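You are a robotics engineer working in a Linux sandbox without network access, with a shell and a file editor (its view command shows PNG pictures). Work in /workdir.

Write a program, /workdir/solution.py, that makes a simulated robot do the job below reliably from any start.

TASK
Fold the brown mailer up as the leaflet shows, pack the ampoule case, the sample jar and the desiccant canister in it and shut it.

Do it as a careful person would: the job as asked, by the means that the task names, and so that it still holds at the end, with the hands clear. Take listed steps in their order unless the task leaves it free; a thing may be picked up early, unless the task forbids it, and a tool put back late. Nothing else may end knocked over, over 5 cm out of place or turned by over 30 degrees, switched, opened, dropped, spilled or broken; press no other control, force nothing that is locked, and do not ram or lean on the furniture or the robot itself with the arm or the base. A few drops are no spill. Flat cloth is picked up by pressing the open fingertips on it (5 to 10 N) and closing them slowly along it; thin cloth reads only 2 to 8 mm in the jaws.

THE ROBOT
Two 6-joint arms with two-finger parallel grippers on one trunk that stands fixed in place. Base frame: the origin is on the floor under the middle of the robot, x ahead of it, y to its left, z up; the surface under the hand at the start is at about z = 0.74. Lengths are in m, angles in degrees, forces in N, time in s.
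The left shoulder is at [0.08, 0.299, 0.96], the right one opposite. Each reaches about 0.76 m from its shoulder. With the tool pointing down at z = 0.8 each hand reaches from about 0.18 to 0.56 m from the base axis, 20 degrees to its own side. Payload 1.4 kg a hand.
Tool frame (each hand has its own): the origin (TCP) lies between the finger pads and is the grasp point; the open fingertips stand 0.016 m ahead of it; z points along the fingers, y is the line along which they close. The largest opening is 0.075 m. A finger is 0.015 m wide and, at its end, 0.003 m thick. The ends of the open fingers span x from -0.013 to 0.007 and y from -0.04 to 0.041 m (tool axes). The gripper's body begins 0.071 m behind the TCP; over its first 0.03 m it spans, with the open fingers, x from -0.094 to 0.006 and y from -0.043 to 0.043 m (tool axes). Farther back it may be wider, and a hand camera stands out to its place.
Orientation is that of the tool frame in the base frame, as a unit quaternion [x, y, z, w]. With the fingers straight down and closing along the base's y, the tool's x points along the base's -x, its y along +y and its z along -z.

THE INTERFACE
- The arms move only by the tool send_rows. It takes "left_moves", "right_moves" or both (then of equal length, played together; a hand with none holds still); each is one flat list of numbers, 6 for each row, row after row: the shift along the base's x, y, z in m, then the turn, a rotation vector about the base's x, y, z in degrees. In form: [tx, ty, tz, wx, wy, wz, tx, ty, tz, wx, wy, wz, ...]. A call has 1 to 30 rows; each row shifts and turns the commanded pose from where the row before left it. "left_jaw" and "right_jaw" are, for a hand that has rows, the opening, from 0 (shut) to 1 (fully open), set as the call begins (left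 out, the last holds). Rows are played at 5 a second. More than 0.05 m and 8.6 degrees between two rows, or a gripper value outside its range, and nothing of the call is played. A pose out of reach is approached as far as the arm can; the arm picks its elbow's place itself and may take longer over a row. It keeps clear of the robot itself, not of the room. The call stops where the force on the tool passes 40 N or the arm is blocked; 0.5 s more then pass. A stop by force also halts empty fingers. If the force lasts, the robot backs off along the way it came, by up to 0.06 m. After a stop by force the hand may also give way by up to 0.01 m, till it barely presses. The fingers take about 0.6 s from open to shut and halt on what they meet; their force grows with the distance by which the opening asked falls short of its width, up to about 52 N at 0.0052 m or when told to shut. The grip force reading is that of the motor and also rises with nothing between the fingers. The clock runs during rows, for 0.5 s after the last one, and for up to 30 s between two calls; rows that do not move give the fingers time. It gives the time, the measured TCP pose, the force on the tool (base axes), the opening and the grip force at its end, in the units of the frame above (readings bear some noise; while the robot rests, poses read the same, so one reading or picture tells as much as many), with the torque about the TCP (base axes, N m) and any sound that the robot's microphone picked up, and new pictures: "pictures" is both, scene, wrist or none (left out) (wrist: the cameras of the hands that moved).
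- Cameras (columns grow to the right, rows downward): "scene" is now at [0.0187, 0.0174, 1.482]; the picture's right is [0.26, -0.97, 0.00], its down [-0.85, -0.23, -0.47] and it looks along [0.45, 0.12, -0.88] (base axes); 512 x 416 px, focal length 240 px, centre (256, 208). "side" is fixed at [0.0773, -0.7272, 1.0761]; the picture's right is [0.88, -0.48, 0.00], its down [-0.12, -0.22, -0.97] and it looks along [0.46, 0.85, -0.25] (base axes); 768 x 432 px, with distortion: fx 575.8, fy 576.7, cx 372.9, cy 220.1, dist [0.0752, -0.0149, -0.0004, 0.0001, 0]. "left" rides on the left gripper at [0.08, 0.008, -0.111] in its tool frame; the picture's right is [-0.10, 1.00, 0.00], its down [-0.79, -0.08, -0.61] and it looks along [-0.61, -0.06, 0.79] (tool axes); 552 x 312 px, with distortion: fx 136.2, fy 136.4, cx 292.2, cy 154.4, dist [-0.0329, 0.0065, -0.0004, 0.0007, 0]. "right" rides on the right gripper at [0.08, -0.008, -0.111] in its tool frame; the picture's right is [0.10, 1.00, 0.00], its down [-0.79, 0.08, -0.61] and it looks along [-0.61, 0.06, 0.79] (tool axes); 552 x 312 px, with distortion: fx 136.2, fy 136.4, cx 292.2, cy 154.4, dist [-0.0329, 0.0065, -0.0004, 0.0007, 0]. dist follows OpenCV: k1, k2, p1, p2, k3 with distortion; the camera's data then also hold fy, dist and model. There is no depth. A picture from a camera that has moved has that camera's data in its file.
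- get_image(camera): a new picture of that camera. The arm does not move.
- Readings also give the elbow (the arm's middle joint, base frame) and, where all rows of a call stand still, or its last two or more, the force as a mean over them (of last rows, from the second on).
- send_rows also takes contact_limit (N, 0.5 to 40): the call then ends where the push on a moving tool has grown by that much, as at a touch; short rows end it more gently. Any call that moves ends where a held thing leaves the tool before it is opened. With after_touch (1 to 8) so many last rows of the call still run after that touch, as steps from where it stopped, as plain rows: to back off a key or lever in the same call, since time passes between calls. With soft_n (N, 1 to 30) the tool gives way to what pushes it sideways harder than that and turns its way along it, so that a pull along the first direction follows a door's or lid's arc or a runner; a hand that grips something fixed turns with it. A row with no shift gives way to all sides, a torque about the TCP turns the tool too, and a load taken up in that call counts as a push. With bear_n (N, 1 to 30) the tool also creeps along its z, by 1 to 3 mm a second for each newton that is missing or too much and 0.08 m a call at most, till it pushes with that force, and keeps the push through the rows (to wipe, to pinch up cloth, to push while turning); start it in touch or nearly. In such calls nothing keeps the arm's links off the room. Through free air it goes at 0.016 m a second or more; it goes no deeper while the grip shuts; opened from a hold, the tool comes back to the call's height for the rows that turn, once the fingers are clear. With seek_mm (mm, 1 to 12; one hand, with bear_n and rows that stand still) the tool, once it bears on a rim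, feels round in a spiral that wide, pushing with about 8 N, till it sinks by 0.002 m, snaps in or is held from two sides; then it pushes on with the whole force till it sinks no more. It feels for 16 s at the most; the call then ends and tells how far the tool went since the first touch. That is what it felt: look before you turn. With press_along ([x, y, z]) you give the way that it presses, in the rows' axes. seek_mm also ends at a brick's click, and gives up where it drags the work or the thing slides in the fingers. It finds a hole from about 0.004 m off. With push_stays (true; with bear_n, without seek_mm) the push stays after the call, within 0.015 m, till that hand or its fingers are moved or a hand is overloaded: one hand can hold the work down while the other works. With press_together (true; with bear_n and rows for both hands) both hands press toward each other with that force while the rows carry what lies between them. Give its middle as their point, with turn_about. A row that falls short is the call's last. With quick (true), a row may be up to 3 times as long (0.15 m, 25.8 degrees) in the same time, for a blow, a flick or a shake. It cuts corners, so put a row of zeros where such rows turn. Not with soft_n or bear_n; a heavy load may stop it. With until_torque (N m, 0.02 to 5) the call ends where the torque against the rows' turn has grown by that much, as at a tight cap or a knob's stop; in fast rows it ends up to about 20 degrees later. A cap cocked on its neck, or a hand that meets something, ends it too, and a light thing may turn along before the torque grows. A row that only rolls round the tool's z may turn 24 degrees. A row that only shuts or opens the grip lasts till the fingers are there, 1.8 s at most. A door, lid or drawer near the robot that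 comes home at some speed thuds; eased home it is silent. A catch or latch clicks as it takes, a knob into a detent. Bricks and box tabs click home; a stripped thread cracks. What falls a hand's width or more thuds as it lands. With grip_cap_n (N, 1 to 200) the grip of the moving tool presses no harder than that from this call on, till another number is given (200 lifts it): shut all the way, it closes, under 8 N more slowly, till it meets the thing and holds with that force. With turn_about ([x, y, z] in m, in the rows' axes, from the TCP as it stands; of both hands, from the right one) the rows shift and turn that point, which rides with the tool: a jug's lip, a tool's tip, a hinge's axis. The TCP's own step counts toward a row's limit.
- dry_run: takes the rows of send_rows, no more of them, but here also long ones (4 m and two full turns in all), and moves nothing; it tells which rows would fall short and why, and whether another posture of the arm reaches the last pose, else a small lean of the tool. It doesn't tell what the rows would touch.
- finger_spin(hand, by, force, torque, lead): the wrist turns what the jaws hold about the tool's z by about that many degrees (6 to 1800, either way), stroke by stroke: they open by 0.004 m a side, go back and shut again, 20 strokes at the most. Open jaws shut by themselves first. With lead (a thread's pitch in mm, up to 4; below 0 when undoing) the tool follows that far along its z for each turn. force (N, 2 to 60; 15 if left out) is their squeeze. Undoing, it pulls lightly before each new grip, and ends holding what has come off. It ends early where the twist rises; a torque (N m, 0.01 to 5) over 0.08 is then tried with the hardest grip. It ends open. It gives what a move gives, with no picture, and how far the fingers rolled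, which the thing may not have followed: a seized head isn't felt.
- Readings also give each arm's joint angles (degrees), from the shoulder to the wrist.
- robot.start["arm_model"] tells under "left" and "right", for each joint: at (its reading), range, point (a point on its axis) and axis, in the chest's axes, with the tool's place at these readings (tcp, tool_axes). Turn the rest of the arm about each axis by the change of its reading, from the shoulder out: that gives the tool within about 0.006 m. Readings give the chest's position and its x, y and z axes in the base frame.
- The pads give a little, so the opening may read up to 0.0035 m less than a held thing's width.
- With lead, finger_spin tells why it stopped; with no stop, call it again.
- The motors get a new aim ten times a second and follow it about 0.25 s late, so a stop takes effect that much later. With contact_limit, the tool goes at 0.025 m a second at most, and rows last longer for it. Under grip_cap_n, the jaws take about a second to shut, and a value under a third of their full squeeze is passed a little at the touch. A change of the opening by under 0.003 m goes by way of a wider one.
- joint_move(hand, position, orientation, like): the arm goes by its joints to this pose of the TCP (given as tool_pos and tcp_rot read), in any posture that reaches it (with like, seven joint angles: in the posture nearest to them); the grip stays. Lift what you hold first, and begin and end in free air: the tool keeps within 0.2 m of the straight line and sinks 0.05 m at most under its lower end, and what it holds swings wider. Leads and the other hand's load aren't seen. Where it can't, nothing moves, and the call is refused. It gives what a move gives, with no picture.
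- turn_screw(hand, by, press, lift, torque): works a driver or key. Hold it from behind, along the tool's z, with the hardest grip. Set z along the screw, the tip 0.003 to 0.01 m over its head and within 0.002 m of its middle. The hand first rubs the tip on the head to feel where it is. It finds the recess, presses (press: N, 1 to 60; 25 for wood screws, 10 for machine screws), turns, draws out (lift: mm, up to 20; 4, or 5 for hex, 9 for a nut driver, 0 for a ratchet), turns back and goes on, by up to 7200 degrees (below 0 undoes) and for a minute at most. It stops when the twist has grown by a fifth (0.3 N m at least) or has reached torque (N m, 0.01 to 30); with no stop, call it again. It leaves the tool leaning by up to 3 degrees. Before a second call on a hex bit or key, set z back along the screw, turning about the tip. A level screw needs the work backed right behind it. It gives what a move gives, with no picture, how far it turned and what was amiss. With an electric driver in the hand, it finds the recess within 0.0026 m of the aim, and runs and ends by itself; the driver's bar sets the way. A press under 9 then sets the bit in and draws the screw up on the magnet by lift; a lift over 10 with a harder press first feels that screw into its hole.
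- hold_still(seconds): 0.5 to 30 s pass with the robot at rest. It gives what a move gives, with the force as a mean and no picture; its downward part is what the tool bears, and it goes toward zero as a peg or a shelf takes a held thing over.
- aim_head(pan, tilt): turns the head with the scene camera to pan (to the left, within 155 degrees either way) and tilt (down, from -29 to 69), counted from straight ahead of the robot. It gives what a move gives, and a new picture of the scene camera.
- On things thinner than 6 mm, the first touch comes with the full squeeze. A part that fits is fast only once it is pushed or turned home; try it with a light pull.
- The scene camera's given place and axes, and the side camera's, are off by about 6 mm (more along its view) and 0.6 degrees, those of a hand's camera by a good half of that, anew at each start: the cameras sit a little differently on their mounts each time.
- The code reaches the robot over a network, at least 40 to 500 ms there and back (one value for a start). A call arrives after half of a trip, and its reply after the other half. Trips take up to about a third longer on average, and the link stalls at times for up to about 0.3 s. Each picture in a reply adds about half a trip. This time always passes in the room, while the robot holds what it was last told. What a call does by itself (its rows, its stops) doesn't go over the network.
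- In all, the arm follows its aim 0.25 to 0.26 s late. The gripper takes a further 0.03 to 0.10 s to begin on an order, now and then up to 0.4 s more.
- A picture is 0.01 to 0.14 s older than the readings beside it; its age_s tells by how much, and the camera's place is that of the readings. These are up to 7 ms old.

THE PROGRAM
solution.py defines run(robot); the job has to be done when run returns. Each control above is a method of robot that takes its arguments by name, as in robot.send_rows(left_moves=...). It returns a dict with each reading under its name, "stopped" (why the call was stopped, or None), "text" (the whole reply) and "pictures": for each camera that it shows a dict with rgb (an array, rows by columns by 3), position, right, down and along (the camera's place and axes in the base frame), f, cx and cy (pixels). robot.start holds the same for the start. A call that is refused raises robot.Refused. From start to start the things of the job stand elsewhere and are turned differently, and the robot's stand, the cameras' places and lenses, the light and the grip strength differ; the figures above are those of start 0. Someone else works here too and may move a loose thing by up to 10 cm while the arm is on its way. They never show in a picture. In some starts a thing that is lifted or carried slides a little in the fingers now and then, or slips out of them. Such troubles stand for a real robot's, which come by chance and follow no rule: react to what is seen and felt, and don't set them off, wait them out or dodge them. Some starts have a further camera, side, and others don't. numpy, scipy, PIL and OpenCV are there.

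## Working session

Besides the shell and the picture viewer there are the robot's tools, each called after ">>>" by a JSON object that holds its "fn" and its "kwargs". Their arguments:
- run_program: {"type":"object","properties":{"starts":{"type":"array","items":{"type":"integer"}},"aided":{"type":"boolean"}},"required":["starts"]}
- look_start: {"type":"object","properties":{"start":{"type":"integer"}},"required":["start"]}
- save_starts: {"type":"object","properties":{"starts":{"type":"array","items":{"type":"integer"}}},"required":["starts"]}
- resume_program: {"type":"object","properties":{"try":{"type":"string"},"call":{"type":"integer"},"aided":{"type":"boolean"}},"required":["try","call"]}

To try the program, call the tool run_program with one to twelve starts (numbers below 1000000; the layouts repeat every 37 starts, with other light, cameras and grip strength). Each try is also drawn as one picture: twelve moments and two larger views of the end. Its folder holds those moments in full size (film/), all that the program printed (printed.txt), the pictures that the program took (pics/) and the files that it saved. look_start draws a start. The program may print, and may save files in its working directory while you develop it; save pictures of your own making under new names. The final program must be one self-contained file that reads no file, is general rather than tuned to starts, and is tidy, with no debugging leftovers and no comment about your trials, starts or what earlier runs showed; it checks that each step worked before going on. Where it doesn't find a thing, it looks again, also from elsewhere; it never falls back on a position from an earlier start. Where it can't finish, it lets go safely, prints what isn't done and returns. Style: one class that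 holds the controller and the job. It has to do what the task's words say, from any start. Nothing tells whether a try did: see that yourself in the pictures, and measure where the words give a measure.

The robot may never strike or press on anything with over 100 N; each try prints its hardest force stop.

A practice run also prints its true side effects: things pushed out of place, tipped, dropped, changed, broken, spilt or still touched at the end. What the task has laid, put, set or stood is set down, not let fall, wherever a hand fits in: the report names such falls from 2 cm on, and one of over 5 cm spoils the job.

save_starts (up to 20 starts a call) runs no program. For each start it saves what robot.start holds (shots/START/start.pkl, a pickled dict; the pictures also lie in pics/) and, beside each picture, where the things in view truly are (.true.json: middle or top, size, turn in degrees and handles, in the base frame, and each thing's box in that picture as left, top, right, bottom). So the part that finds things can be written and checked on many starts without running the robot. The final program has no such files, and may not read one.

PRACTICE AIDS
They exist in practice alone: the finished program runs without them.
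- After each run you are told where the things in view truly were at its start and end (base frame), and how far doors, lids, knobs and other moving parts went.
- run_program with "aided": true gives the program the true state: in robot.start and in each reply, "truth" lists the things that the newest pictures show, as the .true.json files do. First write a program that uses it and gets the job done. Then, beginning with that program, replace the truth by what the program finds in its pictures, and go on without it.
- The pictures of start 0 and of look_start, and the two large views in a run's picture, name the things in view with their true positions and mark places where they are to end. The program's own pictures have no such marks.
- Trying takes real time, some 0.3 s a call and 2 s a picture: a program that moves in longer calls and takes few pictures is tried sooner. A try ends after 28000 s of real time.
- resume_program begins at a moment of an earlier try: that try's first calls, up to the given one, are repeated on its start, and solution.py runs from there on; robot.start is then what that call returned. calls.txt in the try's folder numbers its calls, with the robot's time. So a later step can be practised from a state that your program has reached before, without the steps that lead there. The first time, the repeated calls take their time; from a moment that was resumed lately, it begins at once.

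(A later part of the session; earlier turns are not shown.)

```bash
cd /workdir; sed -n 1,300p p6.py
```

```text
    # ------------------------------------------------------------ the front and back walls
    # For these the mailer lies across: the right hand works from the lid's side, the left from the front wall's.

    def lift_end(self):
        """Lift the lid's end by friction on its edge, so far that it stays up and a finger fits under it."""
        hinge, radius, upright = hinge_at((LINE, 115.2, 0), (0, 1, 0)), 155.8, leaning(0)

        def edge(out, up, inward=0, down=0):
            return apply(hinge, (radius + out, up, 0)), upright, (0, -inward, -down)

        for _ in range(5):
            self.go('right', [edge(7, 14), edge(6, 4), edge(6, 0, 0, 1.5), edge(2, 0, 0, 1.5), edge(-1, 0, 2, 2),
                              edge(-1, 0, 9, 2)], 10, jaw=0, braced=True)
            self.go('right', [edge(-1, 1, 9)] + [around(hinge, a, radius - 1, upright, 0, min(a / 14, 1.2), 9)
                                                 for a in (6, 15, 28, 40, 50)], braced=True)
            x, y, _ = self.where('right', hinge)
            angle, reached = atand(y, x), np.hypot(x, y)
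            if abs(reached - radius) < 12:
                down = ((1, reached, 4.5), (0.7, radius - 1, 4.5), (0.4, radius - 1, 3), (0.3, radius + 2, 0))
                self.go('right', [around(hinge, angle * t, r, upright, grip=grip) for t, r, grip in down] + [edge(12, 25)],
                        braced=True)
                return
            self.go('right', [around(hinge, angle, radius + 13, upright), edge(12, 30)], braced=True)
        raise RuntimeError('the fingers slip off the end of the lid')

    def under_lid(self, holding_spot, holding_lean, force):
        """Hold the mailer down at a spot, and bring a finger under the lid's end."""
        flat = apply(self.frame('tuck'), (0, 268, 0))[2] < 16
        self.fly({'left': self.at(*on_line(holding_spot, 75, holding_lean))[0],
                  'right': self.at(*on_line(285, 50, 0 if flat else 55))[0]}, 90, jaw=0)
        self.press('left', (LINE, holding_spot, CARD), leaning(holding_lean), force)
        if flat:
            self.lift_end()
        self.go('right', [on_line(v, z, 55) for v, z in ((283, 15), (272, 7), (250, 8))], 15)

    def crease_front(self):
        """Break the front crease by swinging all else up about it."""
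        self.under_lid(-72, -25, 20)
        hinge = hinge_at((LINE, -54, 1.5), (0, 1, 0))
        up = ((6, 301), (15, 294), (25, 284), (35, 277), (45, 273), (55, 270), (66, 268), (75, 268))
        down = ((55, 272), (40, 280), (26, 292), (16, 305), (10, 340))
        self.go('right', [around(hinge, a, r, leaning(55), 4, 0.7) for a, r in up])
        self.go('right', [around(hinge, a, r, leaning(55), 4) for a, r in down], 45)
        self.release(['left'])
        self.expect({'front': 16, 'lid': 14})

    def overfold(self, hand, wall, angle, v, matrix):
        """Fold a wall in until its ears give way, so that it springs back no farther than upright."""
        self.bend(hand, wall, angle, 130, (LINE, v), matrix)
        spot = (LINE, v + 2 * np.sign(v))
        self.go(hand, [self.behind(wall, 140, spot, matrix, 10)], 15, braced=True)
        for force in (22, 24, 26, 28) if wall == 'front' else (26, 27, 28, 29):
            self.go(hand, [self.behind(wall, 147, spot, matrix, force)], 15, braced=True)
            self.wait(8)
            if self.felt(hand, wall, 147) > 158:
                break
        self.wait(5)
        spot = (LINE, 100 * np.sign(v))
        self.go(hand, [self.behind(wall, a, spot, matrix, max(a - 85, 0) / 12) for a in (130, 110, 90, 72)], braced=True)
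        self.expect({wall: 92, f'left {wall} ear': -44, f'right {wall} ear': -44})

    def fold_front(self):
        self.fly({'right': self.at(*on_line(50, 70, 45))[0], 'left': self.at(*on_line(-130, 40, -52))[0]}, 90, jaw=0)
        self.press('right', (LINE, 16, CARD), leaning(45), 18)
        self.go('left', [on_line(-122, 14, -52), on_line(-112, 6, -52),
                         around(hinge_at((LINE, -54, 1.5), (0, -1, 0)), 18, 46, leaning(-52), 4)], 15)
        self.overfold('left', 'front', 15, -103, leaning(-52))
        self.go('left', [on_line(-85, 80, -52)])
        self.release(['right'])

    def fold_back(self):
        """Crease the lid, so that a finger gets in under it; lift the back wall by it, and then fold that from behind."""
        if self.crease('back') < 28:
            self.under_lid(-22, -3, 15)
            lid, back = (hinge_at((LINE, v, 1.5), (0, 1, 0)) for v in (112, 54))
            self.go('right', [around(lid, a, 140, leaning(55), 4, 1) for a in (10, 25, 45, 65, 85, 100)], 40)
            self.go('right', [around(lid, a, 134, leaning(55), 4) for a in (80, 60, 42, 26)] + [on_line(200, 25, 55)])
            self.go('right', [on_line(168, 18, 55)] + [around(back, a, 106, leaning(55), 0, 2) for a in (22, 35, 50, 62, 72)]
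                    + [around(back, a, 106, leaning(55)) for a in (55, 38, 22)], 25, braced=True)
        else:
            self.fly({'left': self.at(*on_line(-22, 75, -3))[0], 'right': self.at(*on_line(285, 50, 55))[0]}, 90, jaw=0)
            self.press('left', (LINE, -22, CARD), leaning(-3), 15)
            self.go('right', [on_line(200, 25, 55)])
        self.go('right', [on_line(v, z, 55) for v, z in ((145, 15), (110, 13), (100, 17))])
        self.overfold('right', 'back', 25, 106, leaning(55))
        self.go('right', [on_line(v, z, 55) for v, z in ((110, 25), (250, 30), (290, 60))])
        self.release(['left'], 80)
        self.expect({'lid': -46})

    def expect(self, creases):
        for name, angle in creases.items():
            self.assume(name, angle, 4)

    def look(self, *guesses):
        self.stand_by()
        self.inspect(*guesses)

    def raise_walls(self):
        def look_at(wall, flat, others):
            ears = [f'{hand} {wall} ear' for hand in HANDS]
            self.look({wall: (45, 105), **dict.fromkeys(ears, (-60, 5)), **others},
                      {wall: (0, 45), **dict.fromkeys(ears, (-5, 5)), **others, **flat})

        self.until('the front wall', lambda: self.crease('front') > 82,
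                   lambda: self.fold_front() if self.crease('front') > 9 else self.crease_front(),
                   lambda: look_at('front', {}, {'lid': (-5, 45), 'back': (-5, 20)}), 6)
        self.until('the back wall', lambda: self.crease('back') > 82, self.fold_back,
                   lambda: look_at('back', {'lid': (-5, 45)}, {'lid': (-70, 45), 'tuck': (-15, 20), 'front': (70, 100)}))

    def carry(self):
        """Hold the mailer by its front wall and take it toward where it lies straight, as far as one grasp allows."""
        box, end, options = self.box(), on_table(self.straight), []
        path = [blend(box, end, t) for t in np.linspace(0, 1, 11)]
        for hand in HANDS:
            for u, heading, pitch in [(u, h, p) for p in (0, 25) for u in (35, -35, 62, -62) for h in (0, 180)]:
                grasp = pose(apply(self.frame('front'), (u, -90, 1.5)),
                             rot((90 - self.crease('front'), 0, 0)) @ attitude(heading, pitch))
                good = [self.reaches(hand, frame @ grasp) and self.reaches(hand, frame @ grasp @ pose((0, 0, -50)), 20)
                        for frame in path]
                options.append(((good + [False]).index(False), SIDE[hand] * box[1, 1] < 0.5, -len(options), hand, grasp))
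        count, _, _, hand, grasp = max(options)
        if count < 2:
            raise RuntimeError('the front wall is out of reach')
        self.park([OTHER[hand]])
        self.hop(hand, *way(grasp @ pose((0, 0, -45)))[:2], 90, jaw=30)
        self.go(hand, [way(grasp)], 15)
        self.pinch([hand])
        held = inv(self.tip(hand)) @ box
        self.move({hand: [(frame @ grasp, FREE) for frame in path[1:count]]}, 20)
        self.assume_at(self.tip(hand) @ held)
        self.grip([hand], 30)
        self.release([hand], 45)

    def pinch(self, hands):
        """Shut the jaws on one thickness of card."""
        self.grip(hands, 0)
        if not all(1 < self.gap(hand) < 5 for hand in hands):
            raise RuntimeError('the fingers did not meet the card')

    def is_at(self, goal, shift, turn):
        return norm(self.x[BOX][:2] - goal[:2]) < shift and abs(wrap(self.x[BOX][2] - goal[2])) < turn

    def straighten(self, shift=12, turn=4):
        """Carry the mailer to where it lies straight, unless it is that near already."""
        self.until('turning the mailer', lambda: self.is_at(self.straight, shift, turn), self.carry, self.look, 4)

    # ------------------------------------------------------------ the ears and the sides
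    # From here on the lid points away from the robot, and each hand works on its own side, where u has the sign s.

    def hold_floor(self, hand, v=0, force=15):
        """Hold the floor down for the other hand; moving toward the front wall, the fingers stand it upright."""
        u, matrix = -42 * SIDE[hand], attitude(90, 22, -15 * SIDE[hand])
        self.hop(hand, (u, 0, 70), matrix, 100, jaw=0)
        self.go(hand, [((u, v / 6, 14), matrix), ((u, v, 13), matrix)], 20)
        self.go(hand, [((u, v, 6), matrix), ((u, v, 6), matrix, (0, 0, -force))], 10)

    def leave_floor(self, hand):
        tip = inv(self.box()) @ self.aim[hand][0]
        middle = pose((tip[0, 3], -4, 20), tip[:3, :3])
        self.go(hand, [way(tip), way(shifted(tip, (0, 0, 8))), way(middle), way(shifted(middle, (0, 0, 75)))])

    def fold_ear(self, hand, wall):
        """Push an ear right round against its wall, so that it springs back to about square."""
        s, name = -SIDE[hand], f'{hand} {wall} ear'
        angle, spot = self.crease(name), (123 * s, 79 if wall == 'back' else -79)
        if wall == 'front':
            matrix = attitude(90 + 20 * s, 25, 6 * s)
            start = self.behind(name, min(angle, 0) - 25, spot, matrix)[0]
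            self.hop(hand, start + (0, -10, 60), matrix, 80, jaw=0)
            self.go(hand, [(start, matrix)], 20)
            angle = self.bend(hand, name, min(angle, 0), 20, spot, matrix, 33)
            matrix = attitude(90 + 35 * s, 25, 30 * s)
        else:
            angle, matrix = 0, attitude(90, 25, 52 * s)
            self.hop(hand, (175 * s, 0, 60), matrix, 60, jaw=0)
            self.go(hand, [((165 * s, 112, 45), matrix)])
            self.go(hand, [((140 * s, 112, 24), matrix), ((116 * s, 112, 18), matrix), ((118 * s, 85, 20), matrix, (0, -1, 0)),
                           self.behind(name, 0, spot, matrix, 1.5)], 20)
        angle = self.bend(hand, name, angle, 165, spot, matrix, 40)
        self.wait(5)
        back = [self.behind(name, a, spot, matrix, max(a - 90, 0) / 35) for a in (130, 105, 80, 65)]
        self.go(hand, back, 15)
        self.go(hand, [(back[-1][0] + (40 * s, 0, 20), matrix)], 25)
        self.expect({name: 0.58 * angle})

    def open_ears(self, hand):
        return [wall for wall in WALLS if self.crease(f'{hand} {wall} ear') < 76]

    def fold_ears(self, hand):
        self.hold_floor(OTHER[hand], -29, 17)
        for wall in self.open_ears(hand):
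            self.fold_ear(hand, wall)
        self.leave_floor(OTHER[hand])

    def ear_grasp(self, hand, wall, angle):
        """The grasp that holds an ear square to its wall, and the wall at that angle."""
        s, t, name = -SIDE[hand], 1 if wall == 'back' else -1, f'{hand} {wall} ear'
        point = apply(self.frame(name, {wall: angle, name: 90}), (s * (118 + 2 * t), 82 * t, 1.5))
        return pose(point, rot((t * (angle - 90), 0, 0)) @ attitude(90, 28 if wall == 'back' else 15))

    def square_ear(self, hand, wall):
        """Take hold of an ear, and by it set its wall upright."""
        grasp = self.ear_grasp(hand, wall, self.crease(wall))
        self.hop(hand, grasp[:3, 3] + (0, 0, 48), grasp[:3, :3], 78, jaw=34)
        self.go(hand, [way(grasp)], 15)
        self.pinch([hand])
        self.go(hand, [way(self.ear_grasp(hand, wall, 93), (0, 0, -2))], 10, rest=3)
        self.go(hand, [way(self.ear_grasp(hand, wall, 90))], 10)
        self.expect({wall: 90, f'{hand} {wall} ear': 90})

    def leave_ear(self, hand):
        self.grip([hand], 24)
        self.release([hand], 50)

    def crease_side(self, hand):
        """Square a side's ears, then break its crease by tipping the mailer over it."""
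        s = -SIDE[hand]
        self.hold_floor(OTHER[hand])
        self.square_ear(hand, 'front')
        self.leave_ear(hand)
        self.square_ear(hand, 'back')
        self.leave_floor(OTHER[hand])
        if self.crease(hand + ' outer') < 14:
            self.park([OTHER[hand]])
            for wall_angle, tilts, rest in ((93, (14, 28, 42, 55), 8), (90, (42, 28, 14, 0), 0)):
                grasp = self.ear_grasp(hand, 'back', wall_angle)
                self.go(hand, [way(about(np.array([93.3 * s, 0, 1.5]), (0, s * a, 0)) @ grasp, (0, 0, -1.5)) for a in tilts],
                        20, rest=rest)
            self.expect({hand + ' outer': 26})
        self.leave_ear(hand)

    def straddle(self, hand, outer, rim, inner, lean, gap=None, reach=40, push=2.8, hug=0):
        """A waypoint with the upper fingertip on the inner wall, and the gap that lays the lower one on the outer."""
        s, angles = -SIDE[hand], {hand + ' outer': outer, hand + ' rim': rim, hand + ' inner': inner}
        inside, outside = self.frame(hand + ' inner', angles), self.frame(hand + ' outer', angles)
        upper, line = apply(inside, (s * (158 + reach), 0, 0)), np.array([-s * cosd(lean), 0, sind(lean)])
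        gap = gap or apply(inv(outside), upper)[2] / (line @ outside[:3, 2])
        return (upper - line * gap / 2, attitude(90, 15, s * lean), push * inside[:3, 2] + hug * outside[:3, 2]), gap

    def roll_side(self, hand):
        """Raise a side, roll its inner wall over the ears and lock the tabs."""
        s, angle = -SIDE[hand], self.crease(hand + ' outer')
        hinge, matrix = hinge_at((93.3 * s, 0, 1.5), (s, 0, 0)), attitude(90, 15, 35 * s)
        self.hold_floor(OTHER[hand])
        if self.crease(hand + ' rim') + self.crease(hand + ' inner') < 40:
            start = around(hinge, min(angle, 40) - 12, 112, matrix, 4)
            self.hop(hand, start[0] + (24 * s, 0, 25), matrix, 85, jaw=0)
            rising = ((min(angle, 40), 108), (45, 104), (65, 101), (80, 98), (88, 96))
            self.go(hand, [(start[0] + (24 * s, 0, 0), matrix), start]
                    + [around(hinge, a, r, matrix, 4, 1.3) for a, r in rising], 25, braced=True)
            for gap in (19, 38, 56):
                self.go(hand, [self.straddle(hand, 88, 4, 2, 38, gap + 6 * (gap < 50), 32, 1.5)[0]], 15, jaw=gap, braced=True)
            stages = ((20, 42, 36, 0), (35, 42, 39, 0), (50, 42, 42, 0), (66, 34, 43, 1), (82, 24, 44, 2))
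            self.go(hand, [self.straddle(hand, 90, rim, 12, lean, 56.5, reach, hug=hug)[0] for rim, lean, reach, hug in stages],
                    15, braced=True)
        else:
            matrix, half = attitude(90, 15, 42 * s), 37.5 * np.array([-s * cosd(42), 0, sind(42)])
            lower = [around(hinge, a, r, matrix, push=push) for a, r, push in
                     ((angle - 14, 80, 0), (angle - 6, 60, 0), ((angle + 90) / 2, 46, 2), (90, 34, 3))]
            self.hop(hand, lower[0][0] + half + (10 * s, 0, 25), matrix, 110, jaw=75)
            self.go(hand, [(point + half, matrix, force) for point, _, force in lower], 15, braced=True)
            self.go(hand, [self.straddle(hand, 90, 82, 12, 24, 56, 44, hug=2)[0]], 10, jaw=56, braced=True)
        for inner, lean in ((28, 15), (48, 8)):
            waypoint, gap = self.straddle(hand, 90, 96, inner, lean, reach=47, push=3, hug=2)
            self.go(hand, [waypoint], 10, jaw=gap, braced=True)
            self.wait(5)
        self.squeeze_side(hand)
        self.release([hand], 70)
        self.leave_floor(OTHER[hand])

    def squeeze_side(self, hand):
        """Squeeze the double wall and draw it down, so that its tabs find their slots."""
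        s = -SIDE[hand]

        def astride(gap, z, outward=0, down=0):
            return (s * (94.8 - gap / 2), 0, z), attitude(90, 12), (s * outward, 0, -down)

        height = 11
        self.go(hand, [astride(36, 14, -2, 2), astride(26, height, 0, 1)], 8, jaw=36, braced=True)
        for _ in range(2):
            miss = 11 - self.where(hand)[2]
            if abs(miss) > 2.5:
                height += miss
                self.go(hand, [astride(26, height, 0, 1)], 8, braced=True)
        for force in (26, 36):
            self.grip([hand], 0, 7, grip_cap_n=force)
            if self.gap(hand) < 10.5:
                break
        self.grip([hand], 0, 4, grip_cap_n=11)
        self.go(hand, [astride(10, 10), astride(10, 4, 3, 10), astride(10, 4, 3, 21)], 8, rest=4)
        self.go(hand, [astride(10, self.where(hand)[2])], 8)
        self.grip([hand], 30, grip_cap_n=200)
        self.expect({hand + ' outer': 90, hand + ' rim': 86, hand + ' inner': 94})
        self.expect({f'{hand} {wall} ear': 90 for wall in WALLS})

    def lock_side(self, hand):
        """Roll a side over unless it stays so already, and press on its rim; both tabs have to be heard to click."""
        s, clicks = -SIDE[hand], self.clicks
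        if not (self.locked or self.walls_upright()):
            return self.crease_side(OTHER[hand])
```

```bash
cd /workdir; sed -n 301,560p p6.py; cat dev.py exp.py solution.py lg.sh ed.py t31.py
```

```text
        if self.crease(hand + ' outer') < 80 or hand in self.pressed:
            self.roll_side(hand)
        if self.clicks - clicks < 2:
            matrix = attitude(90 + 45 * s, 12)
            self.hop(hand, (90 * s, 0, 88), matrix, 88, jaw=0)
            self.press(hand, (90 * s, 0, 61.5), matrix, 22)
            self.release([hand])
        self.pressed.add(hand)
        if self.clicks - clicks >= 2:
            self.locked.add(hand)

    def walls_upright(self):
        return min(map(self.crease, WALLS)) > 84

    def look_at_side(self, hand):
        outer, rim, inner = (f'{hand} {part}' for part in ('outer', 'rim', 'inner'))
        walls = {} if self.locked else dict.fromkeys(WALLS, (60, 91))
        self.look({outer: (85, 90), rim: (84, 88), inner: (92, 96), **walls},
                  {outer: (25, 80), rim: (40, 60), inner: (20, 90), **walls},
                  {outer: (15, 60), rim: (0, 30), inner: (0, 10), **walls})
        if self.crease(outer) < 80:
            self.locked.discard(hand)
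        elif hand in self.locked:
            self.expect({rim: 85, inner: 95})

    def close_sides(self):
        def look_at_ears(hand):
            self.look({**{f'{hand} {wall} ear': (-60, 100) for wall in WALLS}, **dict.fromkeys(WALLS, (55, 93)), 'lid': (-70, -20)})

        for hand in HANDS[::-1]:
            self.until(f'the {hand} ears', lambda: not self.open_ears(hand), lambda: self.fold_ears(hand),
                       lambda: look_at_ears(hand))
        for hand in HANDS[::-1]:
            self.straighten(20, 8)
            self.until(f'the {hand} side', lambda: self.crease(hand + ' outer') > 14, lambda: self.crease_side(hand),
                       lambda: self.look({hand + ' outer': (0, 40), **dict.fromkeys(WALLS, (55, 91))}))
        for hand in HANDS[::-1]:
            self.straighten(20, 8)
            self.until(f'locking the {hand} side', lambda: hand in self.locked, lambda: self.lock_side(hand),
                       lambda: self.look_at_side(hand), 4)

    # ------------------------------------------------------------ the lid

    def wing_grasp(self, hand, angle, out=22):
        s, name = -SIDE[hand], hand + ' wing'
        return self.frame(name, {name: angle}) @ pose((s * (82 + out), 176.2, 1.5), np.array([[0, 0, -s], [-1, 0, 0], [0, s, 0]]))

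    def crease_wings(self):
        """Take both wings and turn each in beyond square, while the other hand steadies the lid."""
        inward = self.frame('lid')[:3, 2]

        def beside(hand, out):
            return self.wing_grasp(hand, 0, out)[:3, 3] - 3 * inward, self.wing_grasp(hand, 24)[:3, :3]

        self.fly({h: self.at(*beside(h, 72))[0] for h in HANDS}, 130, jaw=44)
        self.both(lambda h: [beside(h, 24)], 15)
        self.both(lambda h: [way(self.wing_grasp(h, 24))], 4, jaw=0)
        self.pinch(HANDS)
        for right, left in (((24, 110), (24, 50)), ((110, 50), (50, 110)), ((50, 55), (110, 55))):
            self.both(lambda h: [way(self.wing_grasp(h, a)) for a in np.linspace(*(left if h == 'left' else right), 5)[1:]],
                      rest=8 * (max(right[1], left[1]) > 90))
        self.grip(HANDS, 30, 2)
        self.both(lambda h: [way(self.wing_grasp(h, 55, 65))])
        self.expect({h + ' wing': 55 for h in HANDS})

    def pinch_wing(self, hand):
        """Squeeze a wing flat against the lid, so that it springs back to about square."""
        s, name, slant = -SIDE[hand], hand + ' wing', self.wing_grasp(hand, 20)[:3, :3]

        def astride(angle, gap, push=0, away=0, radius=30):
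            point = apply(self.frame(name, {name: angle}), (s * (82 + radius), 176, 0)) - s * slant[:, 1] * gap / 2
            return point + (s * away, 0, 0), slant @ rot((0, -10, 0)), (-s * push, 0, 0)

        angle = min(self.crease(name), 90)
        self.hold_rim(OTHER[hand])
        self.hop(hand, *astride(angle, 48, away=45)[:2], 100, jaw=48)
        self.go(hand, [astride(angle, 48, away=8)], 12)
        offset = self.follow(hand, [astride(a, 48, push) for a, push in ((angle + 12, 2), (100, 3.2), (122, 3.5))])
        for angle, gap, push in ((140, 36, 4), (155, 24, 3)):
            self.follow(hand, [astride(angle, gap, push)], offset, jaw=gap)
        self.grip([hand], 0, 15, grip_cap_n=15)
        if 3 < self.gap(hand) < 20:
            self.pinched.add(hand)
        self.go(hand, [astride(110, 75, radius=62)], 8, jaw=75, grip_cap_n=200, rest=2)
        self.go(hand, [astride(110, 75, away=75, radius=62)], 20)
        self.release([OTHER[hand]])
        self.expect({name: 98})

    def fold_wings(self):
        def look():
            self.look({'left wing': (0, 104), 'right wing': (0, 104), 'lid': (-70, -15)})
            self.straighten(24, 8)

        self.straighten(24, 8)
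        self.until('creasing the wings', lambda: min(self.crease(h + ' wing') for h in HANDS) > 35, self.crease_wings, look)
        for hand in HANDS:
            self.until(f'the {hand} wing', lambda: hand in self.pinched and self.crease(hand + ' wing') > 82,
                       lambda: self.pinch_wing(hand), look, 4)

    def hold_rim(self, hand):
        """Hold the mailer down by the side of that hand, unless the hand does so already."""
        if not self.aim[hand][1].any():
            u, matrix = -90 * SIDE[hand], attitude(90, 10, -24 * SIDE[hand])
            self.hop(hand, (u, -10, 90), matrix, 110, jaw=0)
            self.press(hand, (u, -10, 61.5), matrix, 27)

    def lower_lid(self):
        """Push the lid shut once, its tuck still straight, so that it stays leaning over the mailer."""
        def behind(angle, push=0):
            return self.behind('tuck', angle, (58, 238), attitude(90, 20, np.interp(angle, (-10, 70), (75, 35))), push, 'lid')

        self.hold_rim('left')
        angle = self.crease('lid')
        point, matrix, _ = behind(angle - 8)
        self.hop('right', point + (45, 0, 0), matrix, 130, jaw=0)
        self.go('right', [(point, matrix)], 20)
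        self.go('right', [behind(a, np.interp(a, (angle, 40, 88), (0.5, 1.5, 2))) for a in np.linspace(angle, 88, 8)], 18,
                braced=True, rest=10)
        self.go('right', [behind(70, 0.5), behind(50), behind(30), (behind(30)[0] + (50, 0, 10), behind(30)[1])], 20)
        self.expect({'lid': 50})

    def fold_tuck(self):
        """Take the tuck and fold it down, raising the lid as it goes."""
        def grasp(back, lid, tuck, out=28):
            return way(self.frame('tuck', {'back': back, 'lid': lid, 'tuck': tuck})
                       @ pose((28, 216.8 + out, 1.5), rot((0, 0, -38)) @ np.array([[1, 0, 0], [0, 0, -1], [0, 1, 0]])))

        self.hold_rim('left')
        start = self.crease('back'), self.crease('lid'), min(self.crease('tuck'), 78 - self.crease('lid'))
        folded, eased = (90, -20, 104), (90, 14, 60)
        self.hop('right', *grasp(*start, 75)[:2], 170, jaw=50 + (self.crease('tuck') - start[2]).clip(0, 25))
        self.go('right', [grasp(*start)], 15)
        self.pinch(['right'])
        self.go('right', [grasp(*angles) for angles in np.linspace(start, folded, 8)[1:]], 15, braced=True)
        self.creased = True
        self.wait(12)
        self.go('right', [grasp(*angles) for angles in np.linspace(folded, eased, 5)[1:]], 15, braced=True)
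        self.pinch(['right'])
        self.grip(['right'], 50, 2)
        self.go('right', [grasp(*eased, 75)])
        self.expect({'back': 83, 'lid': 13, 'tuck': 58})

    def tuck_in(self):
        """Push the tuck against the wings, lead its end in behind the front wall and press the lid shut."""
        def on_tuck(lid, tuck, lean, gap, torques=(0, 0), off=0):
            flap, cover = (self.frame(name, {'lid': lid, 'tuck': tuck}) for name in ('tuck', 'lid'))
            point, roll = apply(flap, (8, 254.8, -off)), rot((lean, 0, 0))
            levers = np.cross((1, 0, 0), point - apply(cover, [(8, 112.2, 1.5), (8, 216.8, 1.5)]))
            return point + roll[:, 1] * gap / 2, roll @ attitude(180, 32), np.linalg.pinv(levers) @ torques

        def on_lid(lid, lean, gap, push):
            cover, roll = self.frame('lid', {'lid': lid}), rot((lean, 0, 0))
            return apply(cover, (8, 181.8, 0)) - roll[:, 1] * gap / 2, roll @ attitude(180, 32), push * cover[:3, 2]

        def check_grip():
            if not 27 < self.gap('right') < 54:
                raise RuntimeError('the fingers do not hold the tuck against the wings')

        self.hop('right', *on_tuck(13, 58, 42, 58, off=18)[:2], 190, jaw=58)
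        self.go('right', [on_tuck(13, 58, 42, 58), on_tuck(32, 60, 42, 58, (50, 30))], 8)
        folding = ((47, 63, 40, 90), (50, 80, 33, 150), (51, 98, 24, 190), (51, 112, 14, 220))
        gain = np.array((0, 0.6, 0.6))                        # along the crease the finger sticks, and is left to
        offset = self.follow('right', [on_tuck(lid, tuck, lean, 58, (100, torque)) for lid, tuck, lean, torque in folding],
                             gain=gain)
        self.follow('right', [on_tuck(52, 113, 13, 46, (100, 220))], offset, jaw=46)
        self.grip(['right'], 0, 7, grip_cap_n=8)
        check_grip()
        gap = self.gap('right')
        self.follow('right', [on_tuck(lid, 115, lid - 40, gap, (120, 120)) for lid in (60, 68, 75)], offset, gain)
        check_grip()
        gap += 6
        self.go('right', [on_lid(73, 28, gap, 3)], 8, jaw=gap, grip_cap_n=200, braced=True)
        self.go('right', [on_lid(76, 16, gap, 3.5), on_lid(81, 6, gap, 4)], 8, braced=True)
        self.go('right', [on_lid(87, -3, gap, 5), on_lid(87, -3, gap, 9)], 6, braced=True)
        self.leave_lid()

    def press_lid(self):
        """Press home a lid whose tuck is behind the front wall."""
        def on_lid(lid, push):
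            cover = self.frame('lid', {'lid': lid})
            return apply(cover, (8, 190, -4)), attitude(180, 32), push * cover[:3, 2]

        self.hold_rim('left')
        self.hop('right', *on_lid(self.crease('lid') - 15, 0)[:2], 140, jaw=0)
        self.go('right', [on_lid(self.crease('lid'), 0), on_lid(87, 5), on_lid(87, 10)], 6, braced=True)
        self.leave_lid()

    def leave_lid(self):
        self.wait(12)
        self.release(['right'], 70)
        self.release(['left'])
        self.expect({'back': 86, 'lid': 95, 'tuck': 82})

    def look_at_lid(self, *guesses):
        """Look at the mailer, with the left hand going on holding it if it does."""
        self.stand_by([hand for hand in HANDS if not self.aim[hand][1].any()], 190)
        self.inspect(*guesses)

    def shut_lid(self):
        def tucked():
            return self.crease('lid') > 68 and self.crease('tuck') > 70

        def step():
            if tucked():
                self.press_lid()
            elif self.crease('lid') + self.crease('tuck') < 28:
                self.lower_lid()
            else:
                self.fold_tuck()
                self.tuck_in()

        def check():
            if self.creased:
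                self.look_at_lid({'lid': (5, 75), 'tuck': (35, 70)}, {'lid': (70, 97), 'tuck': (80, 100)})
            else:
                self.look_at_lid({'lid': (-70, 70), 'tuck': (-10, 20)})

        self.until('shutting the lid', lambda: tucked() and self.crease('lid') + self.crease('back') > 174, step, check, 8)

    # ------------------------------------------------------------ the job

    def stages(self):
        return [('finding the things', self.survey),
                ('clearing the bench', self.clear_bench),
                ('laying out the blank', self.lay_out),
                ('raising the front and back walls', self.raise_walls),
                ('turning the mailer', self.straighten),
                ('folding in the ears and locking the sides', self.close_sides),
                ('packing the things', self.pack),
                ('folding the wings', self.fold_wings),
                ('shutting the lid', self.shut_lid)]

    def work(self):
        stages = self.stages()
        try:
            while stages:
                stages[0][1]()
                stages.pop(0)
            print('The mailer is folded, packed and shut.')
        except (RuntimeError, self.robot.Refused) as trouble:
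            print(f'Gave up: {trouble}. Not done: {", ".join(name for name, _ in stages)}.')
        try:
            if stages:
                self.let_go()
            self.park(HANDS)
        except (RuntimeError, self.robot.Refused) as trouble:
            print(f'The hands could not be taken clear: {trouble}.')


def run(robot):
    Packer(robot).work()
import os,sys,pickle,time,traceback,re,numpy as np,cv2
from job import *
import job
np.set_printoptions(precision=1,suppress=True,linewidth=220)
TN={'front wall':'front','back wall':'back','lid':'lid','tuck flap':'tuck'}
for h in HANDS: TN.update({h+' front ear':h+' front ear',h+' back ear':h+' back ear',h+' lid wing':h+' wing',h+' outer wall':h+' outer',h+' wall top':h+' rim',h+' inner wall':h+' inner'})
I=lambda v:','.join('%d'%round(a) for a in v)
def short(n): w=n.split(); return n if len(w)==1 else w[0][0].upper()+(''.join(a[0] for a in w[1:]) if len(w)>2 else w[1][:3])
def truth_of(T):
    A={};B=None;C={}
    for t in T:
        if t['name']=='brown mailer': B=np.array([t['centre'][0]*1e3,t['centre'][1]*1e3,t['yaw'],t['tilt']])
        elif t['name'] in THINGS: C[t['name']]=np.r_[np.array(t['centre'])*1e3-(0,0,740),t['yaw'],t['tilt']]
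        elif 'now' in t and t['name'][13:] in TN: A[TN[t['name'][13:]]]=t['now']
    for t in T:
        w=t['name'].split()[-2:]
        if w[-1]=='ear' and w[0] not in A and B is not None:
            a=np.array(t['axis'])*np.sign(t['axis'][2]+1e-9)
            if a[2]>.03: A[w[0]]=atand(a[2],(a@rot((0,0,B[2])))[1]*(1 if w[0]=='back' else -1))
    return B,A,C
def overlay(P,pic,k=2,x=None):
    im=cv2.resize(np.ascontiguousarray(pic['rgb'][...,::-1]),None,fx=k,fy=k,interpolation=cv2.INTER_CUBIC)
    for p in P.card_edges(pic,P.x if x is None else x)[0]: cv2.circle(im,tuple(np.round((p+0.5)*k-0.5).astype(int).tolist()),1,(255,0,255),-1)
    return im
SKIP=('go','follow','attempt','both','hop','fly','move','<lambda>','press','release','bend','park','stand_by','look','grip','pinch','send','wait','<listcomp>','<genexpr>','shoot','until')
def caller():
    f=sys._getframe(2); via=''
    while f.f_code.co_name in SKIP:
        if f.f_code.co_name in('press','release','bend','park','stand_by','fly','pinch'): via=f.f_code.co_name
        f=f.f_back
    return f.f_code.co_name+('/'+via if via else '')
class Tap:
    def __init__(s,r,n=0): s.r=r; s.start=r.start; s.log=[]; s.n=n; s.Refused=getattr(r,'Refused',Exception); s.truth=r.start.get('truth',[])
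    def __getattr__(s,name):
        def f(**k):
            r=getattr(s.r,name)(**k); s.n+=name!='dry_run'; s.log.append((s.n,name,k,{a:b for a,b in r.items() if a!='pictures'}))
            if r.get('truth'): s.truth=r['truth']
            return r
        return f
class Stop(Exception): pass
class Dev(Packer):
    only=None; stop=None
    def __init__(s,robot,state=None):
        if state: s.robot=Tap(robot); s.now=robot.start
        else: super().__init__(Tap(robot)); s.true={}; s.shown={}
        s.f=open('out.txt','w'); s.data=[]; s.cpu=time.process_time()
        if state:
            d=pickle.load(open(state,'rb')); s.robot.n=d.pop('n'); last=d.pop('last'); s.pressed=set(); s.__dict__.update(d); s.shown={}
            for h in HANDS:
                new=s.read(h); s.now=last; old=s.read(h); s.now=robot.start
                if norm((new-old)[:3,3])>2:
                    dq=inverse(h,new)[0]-inverse(h,old)[0]; s.sent[h]=forward(h,inverse(h,s.sent[h])[0]+dq)[0]; s.angles[h]=s.angles[h]+dq; s.aim[h]=(s.tip(h),s.aim[h][1]); s.say('RESYNC',h,I((new-old)[:3,3]))
        job.print=s.shout
    def shout(s,*a): s.say('!!',*a); print(*a)
    def state(s): return dict({k:v for k,v in s.__dict__.items() if k not in('robot','now','f','data','cpu')},n=s.robot.n,last={k:v for k,v in s.now.items() if k!='pictures'})
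    def save(s): pickle.dump(s.state(),open('st%d.pkl'%s.robot.n,'wb'))
    def say(s,*a): print(*a,file=s.f,flush=True)
    def tr(s):
        B,A,C=truth_of(s.robot.truth); s.true.update(A)
        A={short(k):'%.0f'%(round(v)+0) for k,v in sorted(A.items())}
        if B is not None: A['M']='%d,%d,%d/%d'%tuple(B)
        for k,v in C.items(): A[k.split()[1][:3]]='%d,%d,%d,%d/%d'%tuple(v)
        out=' '.join(k+'='+v for k,v in A.items() if s.shown.get(k,'0')!=v); s.shown.update(A); return out
    def send(s,rows,jaws,**o):
        why=super().send(rows,jaws,**o)
        if why: s.say(s.robot.n,'STOP',caller(),why[:170])
        for l in s.now['text'].split('\n'):
            if any(w in l for w in('heard','short by','meet')): s.say(s.robot.n,'  ',l[:150])
        return why
    def move(s,paths,*a,**o):
        w=caller(); B=inv(s.box())
        try: super().move(paths,*a,**o)
        finally:
            free=w.split('/')[-1] in('park','stand_by','fly','release'); t=s.tr()
            e={h:(B@s.tip(h)-B@paths[h][-1][0])[:3,3] for h in paths}
            if not free or t or max(map(norm,e.values()))>8:
                s.say(s.robot.n,w,*['%s %s e%s F%s%s'%(h[0].upper(),I((B@s.tip(h))[:3,3]),I(e[h]),I(s.effort(h)),' g%.0f'%s.gap(h) if s.gap(h)>.5 else '') for h in paths],t)
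    def grip(s,hands,gap,*a,**o):
        w=caller()
        try: super().grip(hands,gap,*a,**o)
        finally: s.say(s.robot.n,w,'grip',*['%.1f'%s.gap(h) for h in hands],s.tr())
    def keep(s,kind,pics,**k):
        B,A,C=truth_of(s.robot.truth); s.true.update(A)
        s.data.append(dict(kind=kind,n=s.robot.n,pics=[{a:b for a,b in p.items() if a not in('tone','brown','light')} for p in pics],x=s.x.copy(),cov=s.cov.copy(),mount=s.mount,B=B,true=dict(s.true),fresh=set(A),C=C,things=dict(s.things),now={a:b for a,b in s.now.items() if a!='pictures'},**k))
    def inspect(s,*guesses,cameras=CAMERAS,spread=4):
        doubts=list(dict.fromkeys(k for g in guesses for k in g))
        s.keep('inspect',[s.shoot(c) for c in cameras],doubts=doubts,guesses=guesses,spread=spread); s.fits=[]; t=time.process_time()
        try: super().inspect(*guesses,cameras=cameras,spread=spread)
        finally:
            B,A,C=truth_of(s.robot.truth)
            s.say(s.robot.n,'SEE',I(s.x[BOX]),'' if B is None else 'err '+I(np.r_[s.x[BOX][:2]-B[:2],wrap(s.x[BOX][2]-B[2])]),*['%s=%.0f%s'%(short(k),s.crease(k),'(%.0f)'%A[k] if k in A else '') for k in doubts],*s.fits,'%.1fs'%(time.process_time()-t),s.tr()); s.fits=None
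    def fit_card(s,p):
        s.last_fit=(0,0,0)
        if s.__dict__.get('fits') is None: s.keep('fit',[p])
        ok=super().fit_card(p); t=p['name'][0]+':%d/%d/%d'%s.last_fit+'!'*(not ok)
        if s.__dict__.get('fits') is None: s.say(s.robot.n,'fit',t,I(s.x[BOX]))
        else: s.fits.append(t)
        return ok
    def search(s,*a,**k): super().search(*a,**k); s.say(s.robot.n,'SEARCH',I(s.x[BOX]))
    def spot(s,*a): r=super().spot(*a); s.scores.append('%s%.2f'%(a[0]['name'][0],r[0])); return r
    def find(s,name,pictures,near=None,to_beat=LIKELY):
        s.keep('find',pictures,name=name,near=near); s.scores=[]; r=super().find(name,pictures,near,to_beat); ok=r>to_beat; C=truth_of(s.robot.truth)[2]
        s.say(s.robot.n,'find',name.split()[1],*s.scores,*([I(s.things[name])] if ok else ['NOT']),*(['err',I(np.r_[s.things[name][:2]-C[name][:2],(s.things[name][2]-C[name][3]+90)%180-90 if 'case' in name else []])] if ok and name in C else [])); return r
    def settle(s,hands):
        a=s.adrift&set(hands); super().settle(hands)
        if a: s.say(s.robot.n,'settle',*[h[0]+' '+I((s.read(h)-s.sent[h])[:3,3]) for h in a],s.now['stopped'] or '')
    def choose_places(s): super().choose_places(); s.say('PLACES',s.across,s.straight)
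    def until(s,what,done,step,check,tries=3):
        def go():
            s.save(); s.say('--',what,'call',s.robot.n,'t=%.0f cpu=%.0f'%(s.now['time'],time.process_time()-s.cpu))
            if s.stop and s.stop in what: raise Stop
            step()
        super().until(what,done,go,check,tries)
    def stages(s):
        def wrapped(i,f):
            def g(): s.save(); s.say('== stage',i,'call',s.robot.n,'t=%.0f'%s.now['time']); f()
            return g
        return [(n,wrapped(i,f)) for i,(n,f) in enumerate(super().stages()) if s.only is None or i in s.only]
    def done(s):
        s.save(); s.say('END call',s.robot.n,'t=%.0f cpu=%.0f'%(s.now['time'],time.process_time()-s.cpu),s.tr()); s.f.close()
        pickle.dump(s.robot.log,open('log.pkl','wb')); pickle.dump(s.data,open('data.pkl','wb'))
def revive(d,cls=Packer):
    """a Packer in the state of a kept record, and its pictures"""
    P=cls.__new__(cls); P.x=d['x'].copy(); P.cov=d['cov'].copy(); P.mount=d['mount']; P.things=dict(d['things']); P.now=dict(d['now'],pictures={p['name']:p for p in d['pics']})
    P.tip=lambda h:P.tool(h,inverse(h,P.read(h))[0],P.x)@TIP
    return P,[P.shoot(p['name']) for p in d['pics']]
from dev import *
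class Exp(Dev):
    only=None
class Back(Dev):
    only=[3]
class Lid(Dev):
    def work(s):
        s.pinched=set(); s.creased=False; s.look(); s.straight=s.x[BOX].copy(); s.fold_wings(); s.shut_lid()
RESUME=[('runs/066_start32/st58.pkl',Back),('runs/066_start0/st289.pkl',Lid)]
import os,sys; os.environ['OMP_NUM_THREADS']=os.environ['OPENBLAS_NUM_THREADS']='1'; sys.path.insert(0,'/workdir')
import traceback,pickle
import dev,exp
def run(robot):
    cls,state=exp.Exp,None
    if robot.start['time']>1:
        def far(c):
            l=pickle.load(open('/workdir/'+c[0],'rb'))['last']
            return abs(l['time']-robot.start['time'])/100+sum(abs(a-b)*20 for h in dev.HANDS for a,b in zip(l[h+'_tool_pos'],robot.start[h+'_tool_pos']))
        state,cls=min(exp.RESUME,key=far); state='/workdir/'+state
    P=cls(robot,state)
    try: P.work()
    except dev.Stop: pass
    except Exception: P.say(traceback.format_exc()[-900:])
    P.done()
# lg.sh RUN START FROM TO
awk -v a=${3:-0} -v b=${4:-9999} '{n=$1+0; if(n>0)c=n; if(c>=a&&c<=b)print}' runs/$1_start$2/out.txt | grep -v " fit \|let_go grip" | sed 's/stopped in row/row/; s/the force on the tool passed its limit at//; s/(the readings are from after the stop)//; s/; the commanded pose is now.*//' | cut -c1-${W:-200}
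def sub(f,a,b,n=1):
    s=open(f).read(); assert s.count(a)>=1,(f,a); assert n==0 or s.count(a)==1,('many',f,a); open(f,'w').write(s.replace(a,b))
def between(f,a,b,new):
    s=open(f).read(); i=s.index(a); j=s.index(b,i) if b else len(s); open(f,'w').write(s[:i]+new+s[j:])
import pickle,sys,glob
from dev import *
def load(run,n):
    d=pickle.load(open(f'runs/{run}/st{n}.pkl','rb')); P=Packer.__new__(Packer); P.__dict__.update(d); P.now=dict(d['last'],pictures={}); return P
if __name__=='__main__':
  for run,n in (('077_start48',312),('077_start51',290)):
    P=load(run,n); name='desiccant canister'; place=P.things[name]; print(run,place,P.things, 'wall y',[ (x,np.arange(300,680,4)[np.argmax(P.charted(P.room,np.c_[np.full(95,x),np.arange(300,680,4)])<0)]) for x in (130,200,270,350,450)])
    for pitch in (12,0,-12,-25):
        ahead=bearing('left',place); out=[]
        for h in ahead+np.arange(-150,151,30):
            tip=on_table((*place[:2],h))@holding(pitch)
            ok=P.reaches('left',tip,20),P.reaches('left',hovering(tip),20)
            out.append('%d:%s/%d/%d'%(h,'%d%d'%ok,P.elbow_room(P.spheres('left',tip,58)[:-12]),P.elbow_room(P.spheres('left',hovering(tip),58))))
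        c,t=P.grasp(name,place,'left',pitch)
        print(pitch,' '.join(out),'->',round(c,1),None if t is None else standing(t))
  D=pickle.load(open('runs/077_start51/data.pkl','rb'))
  d=[d for d in D if d['kind']=='find' and d['n']==292][0]; cv2.imwrite('v/a.png',cv2.resize(d['pics'][0]['rgb'][...,::-1],None,fx=2,fy=2))
```

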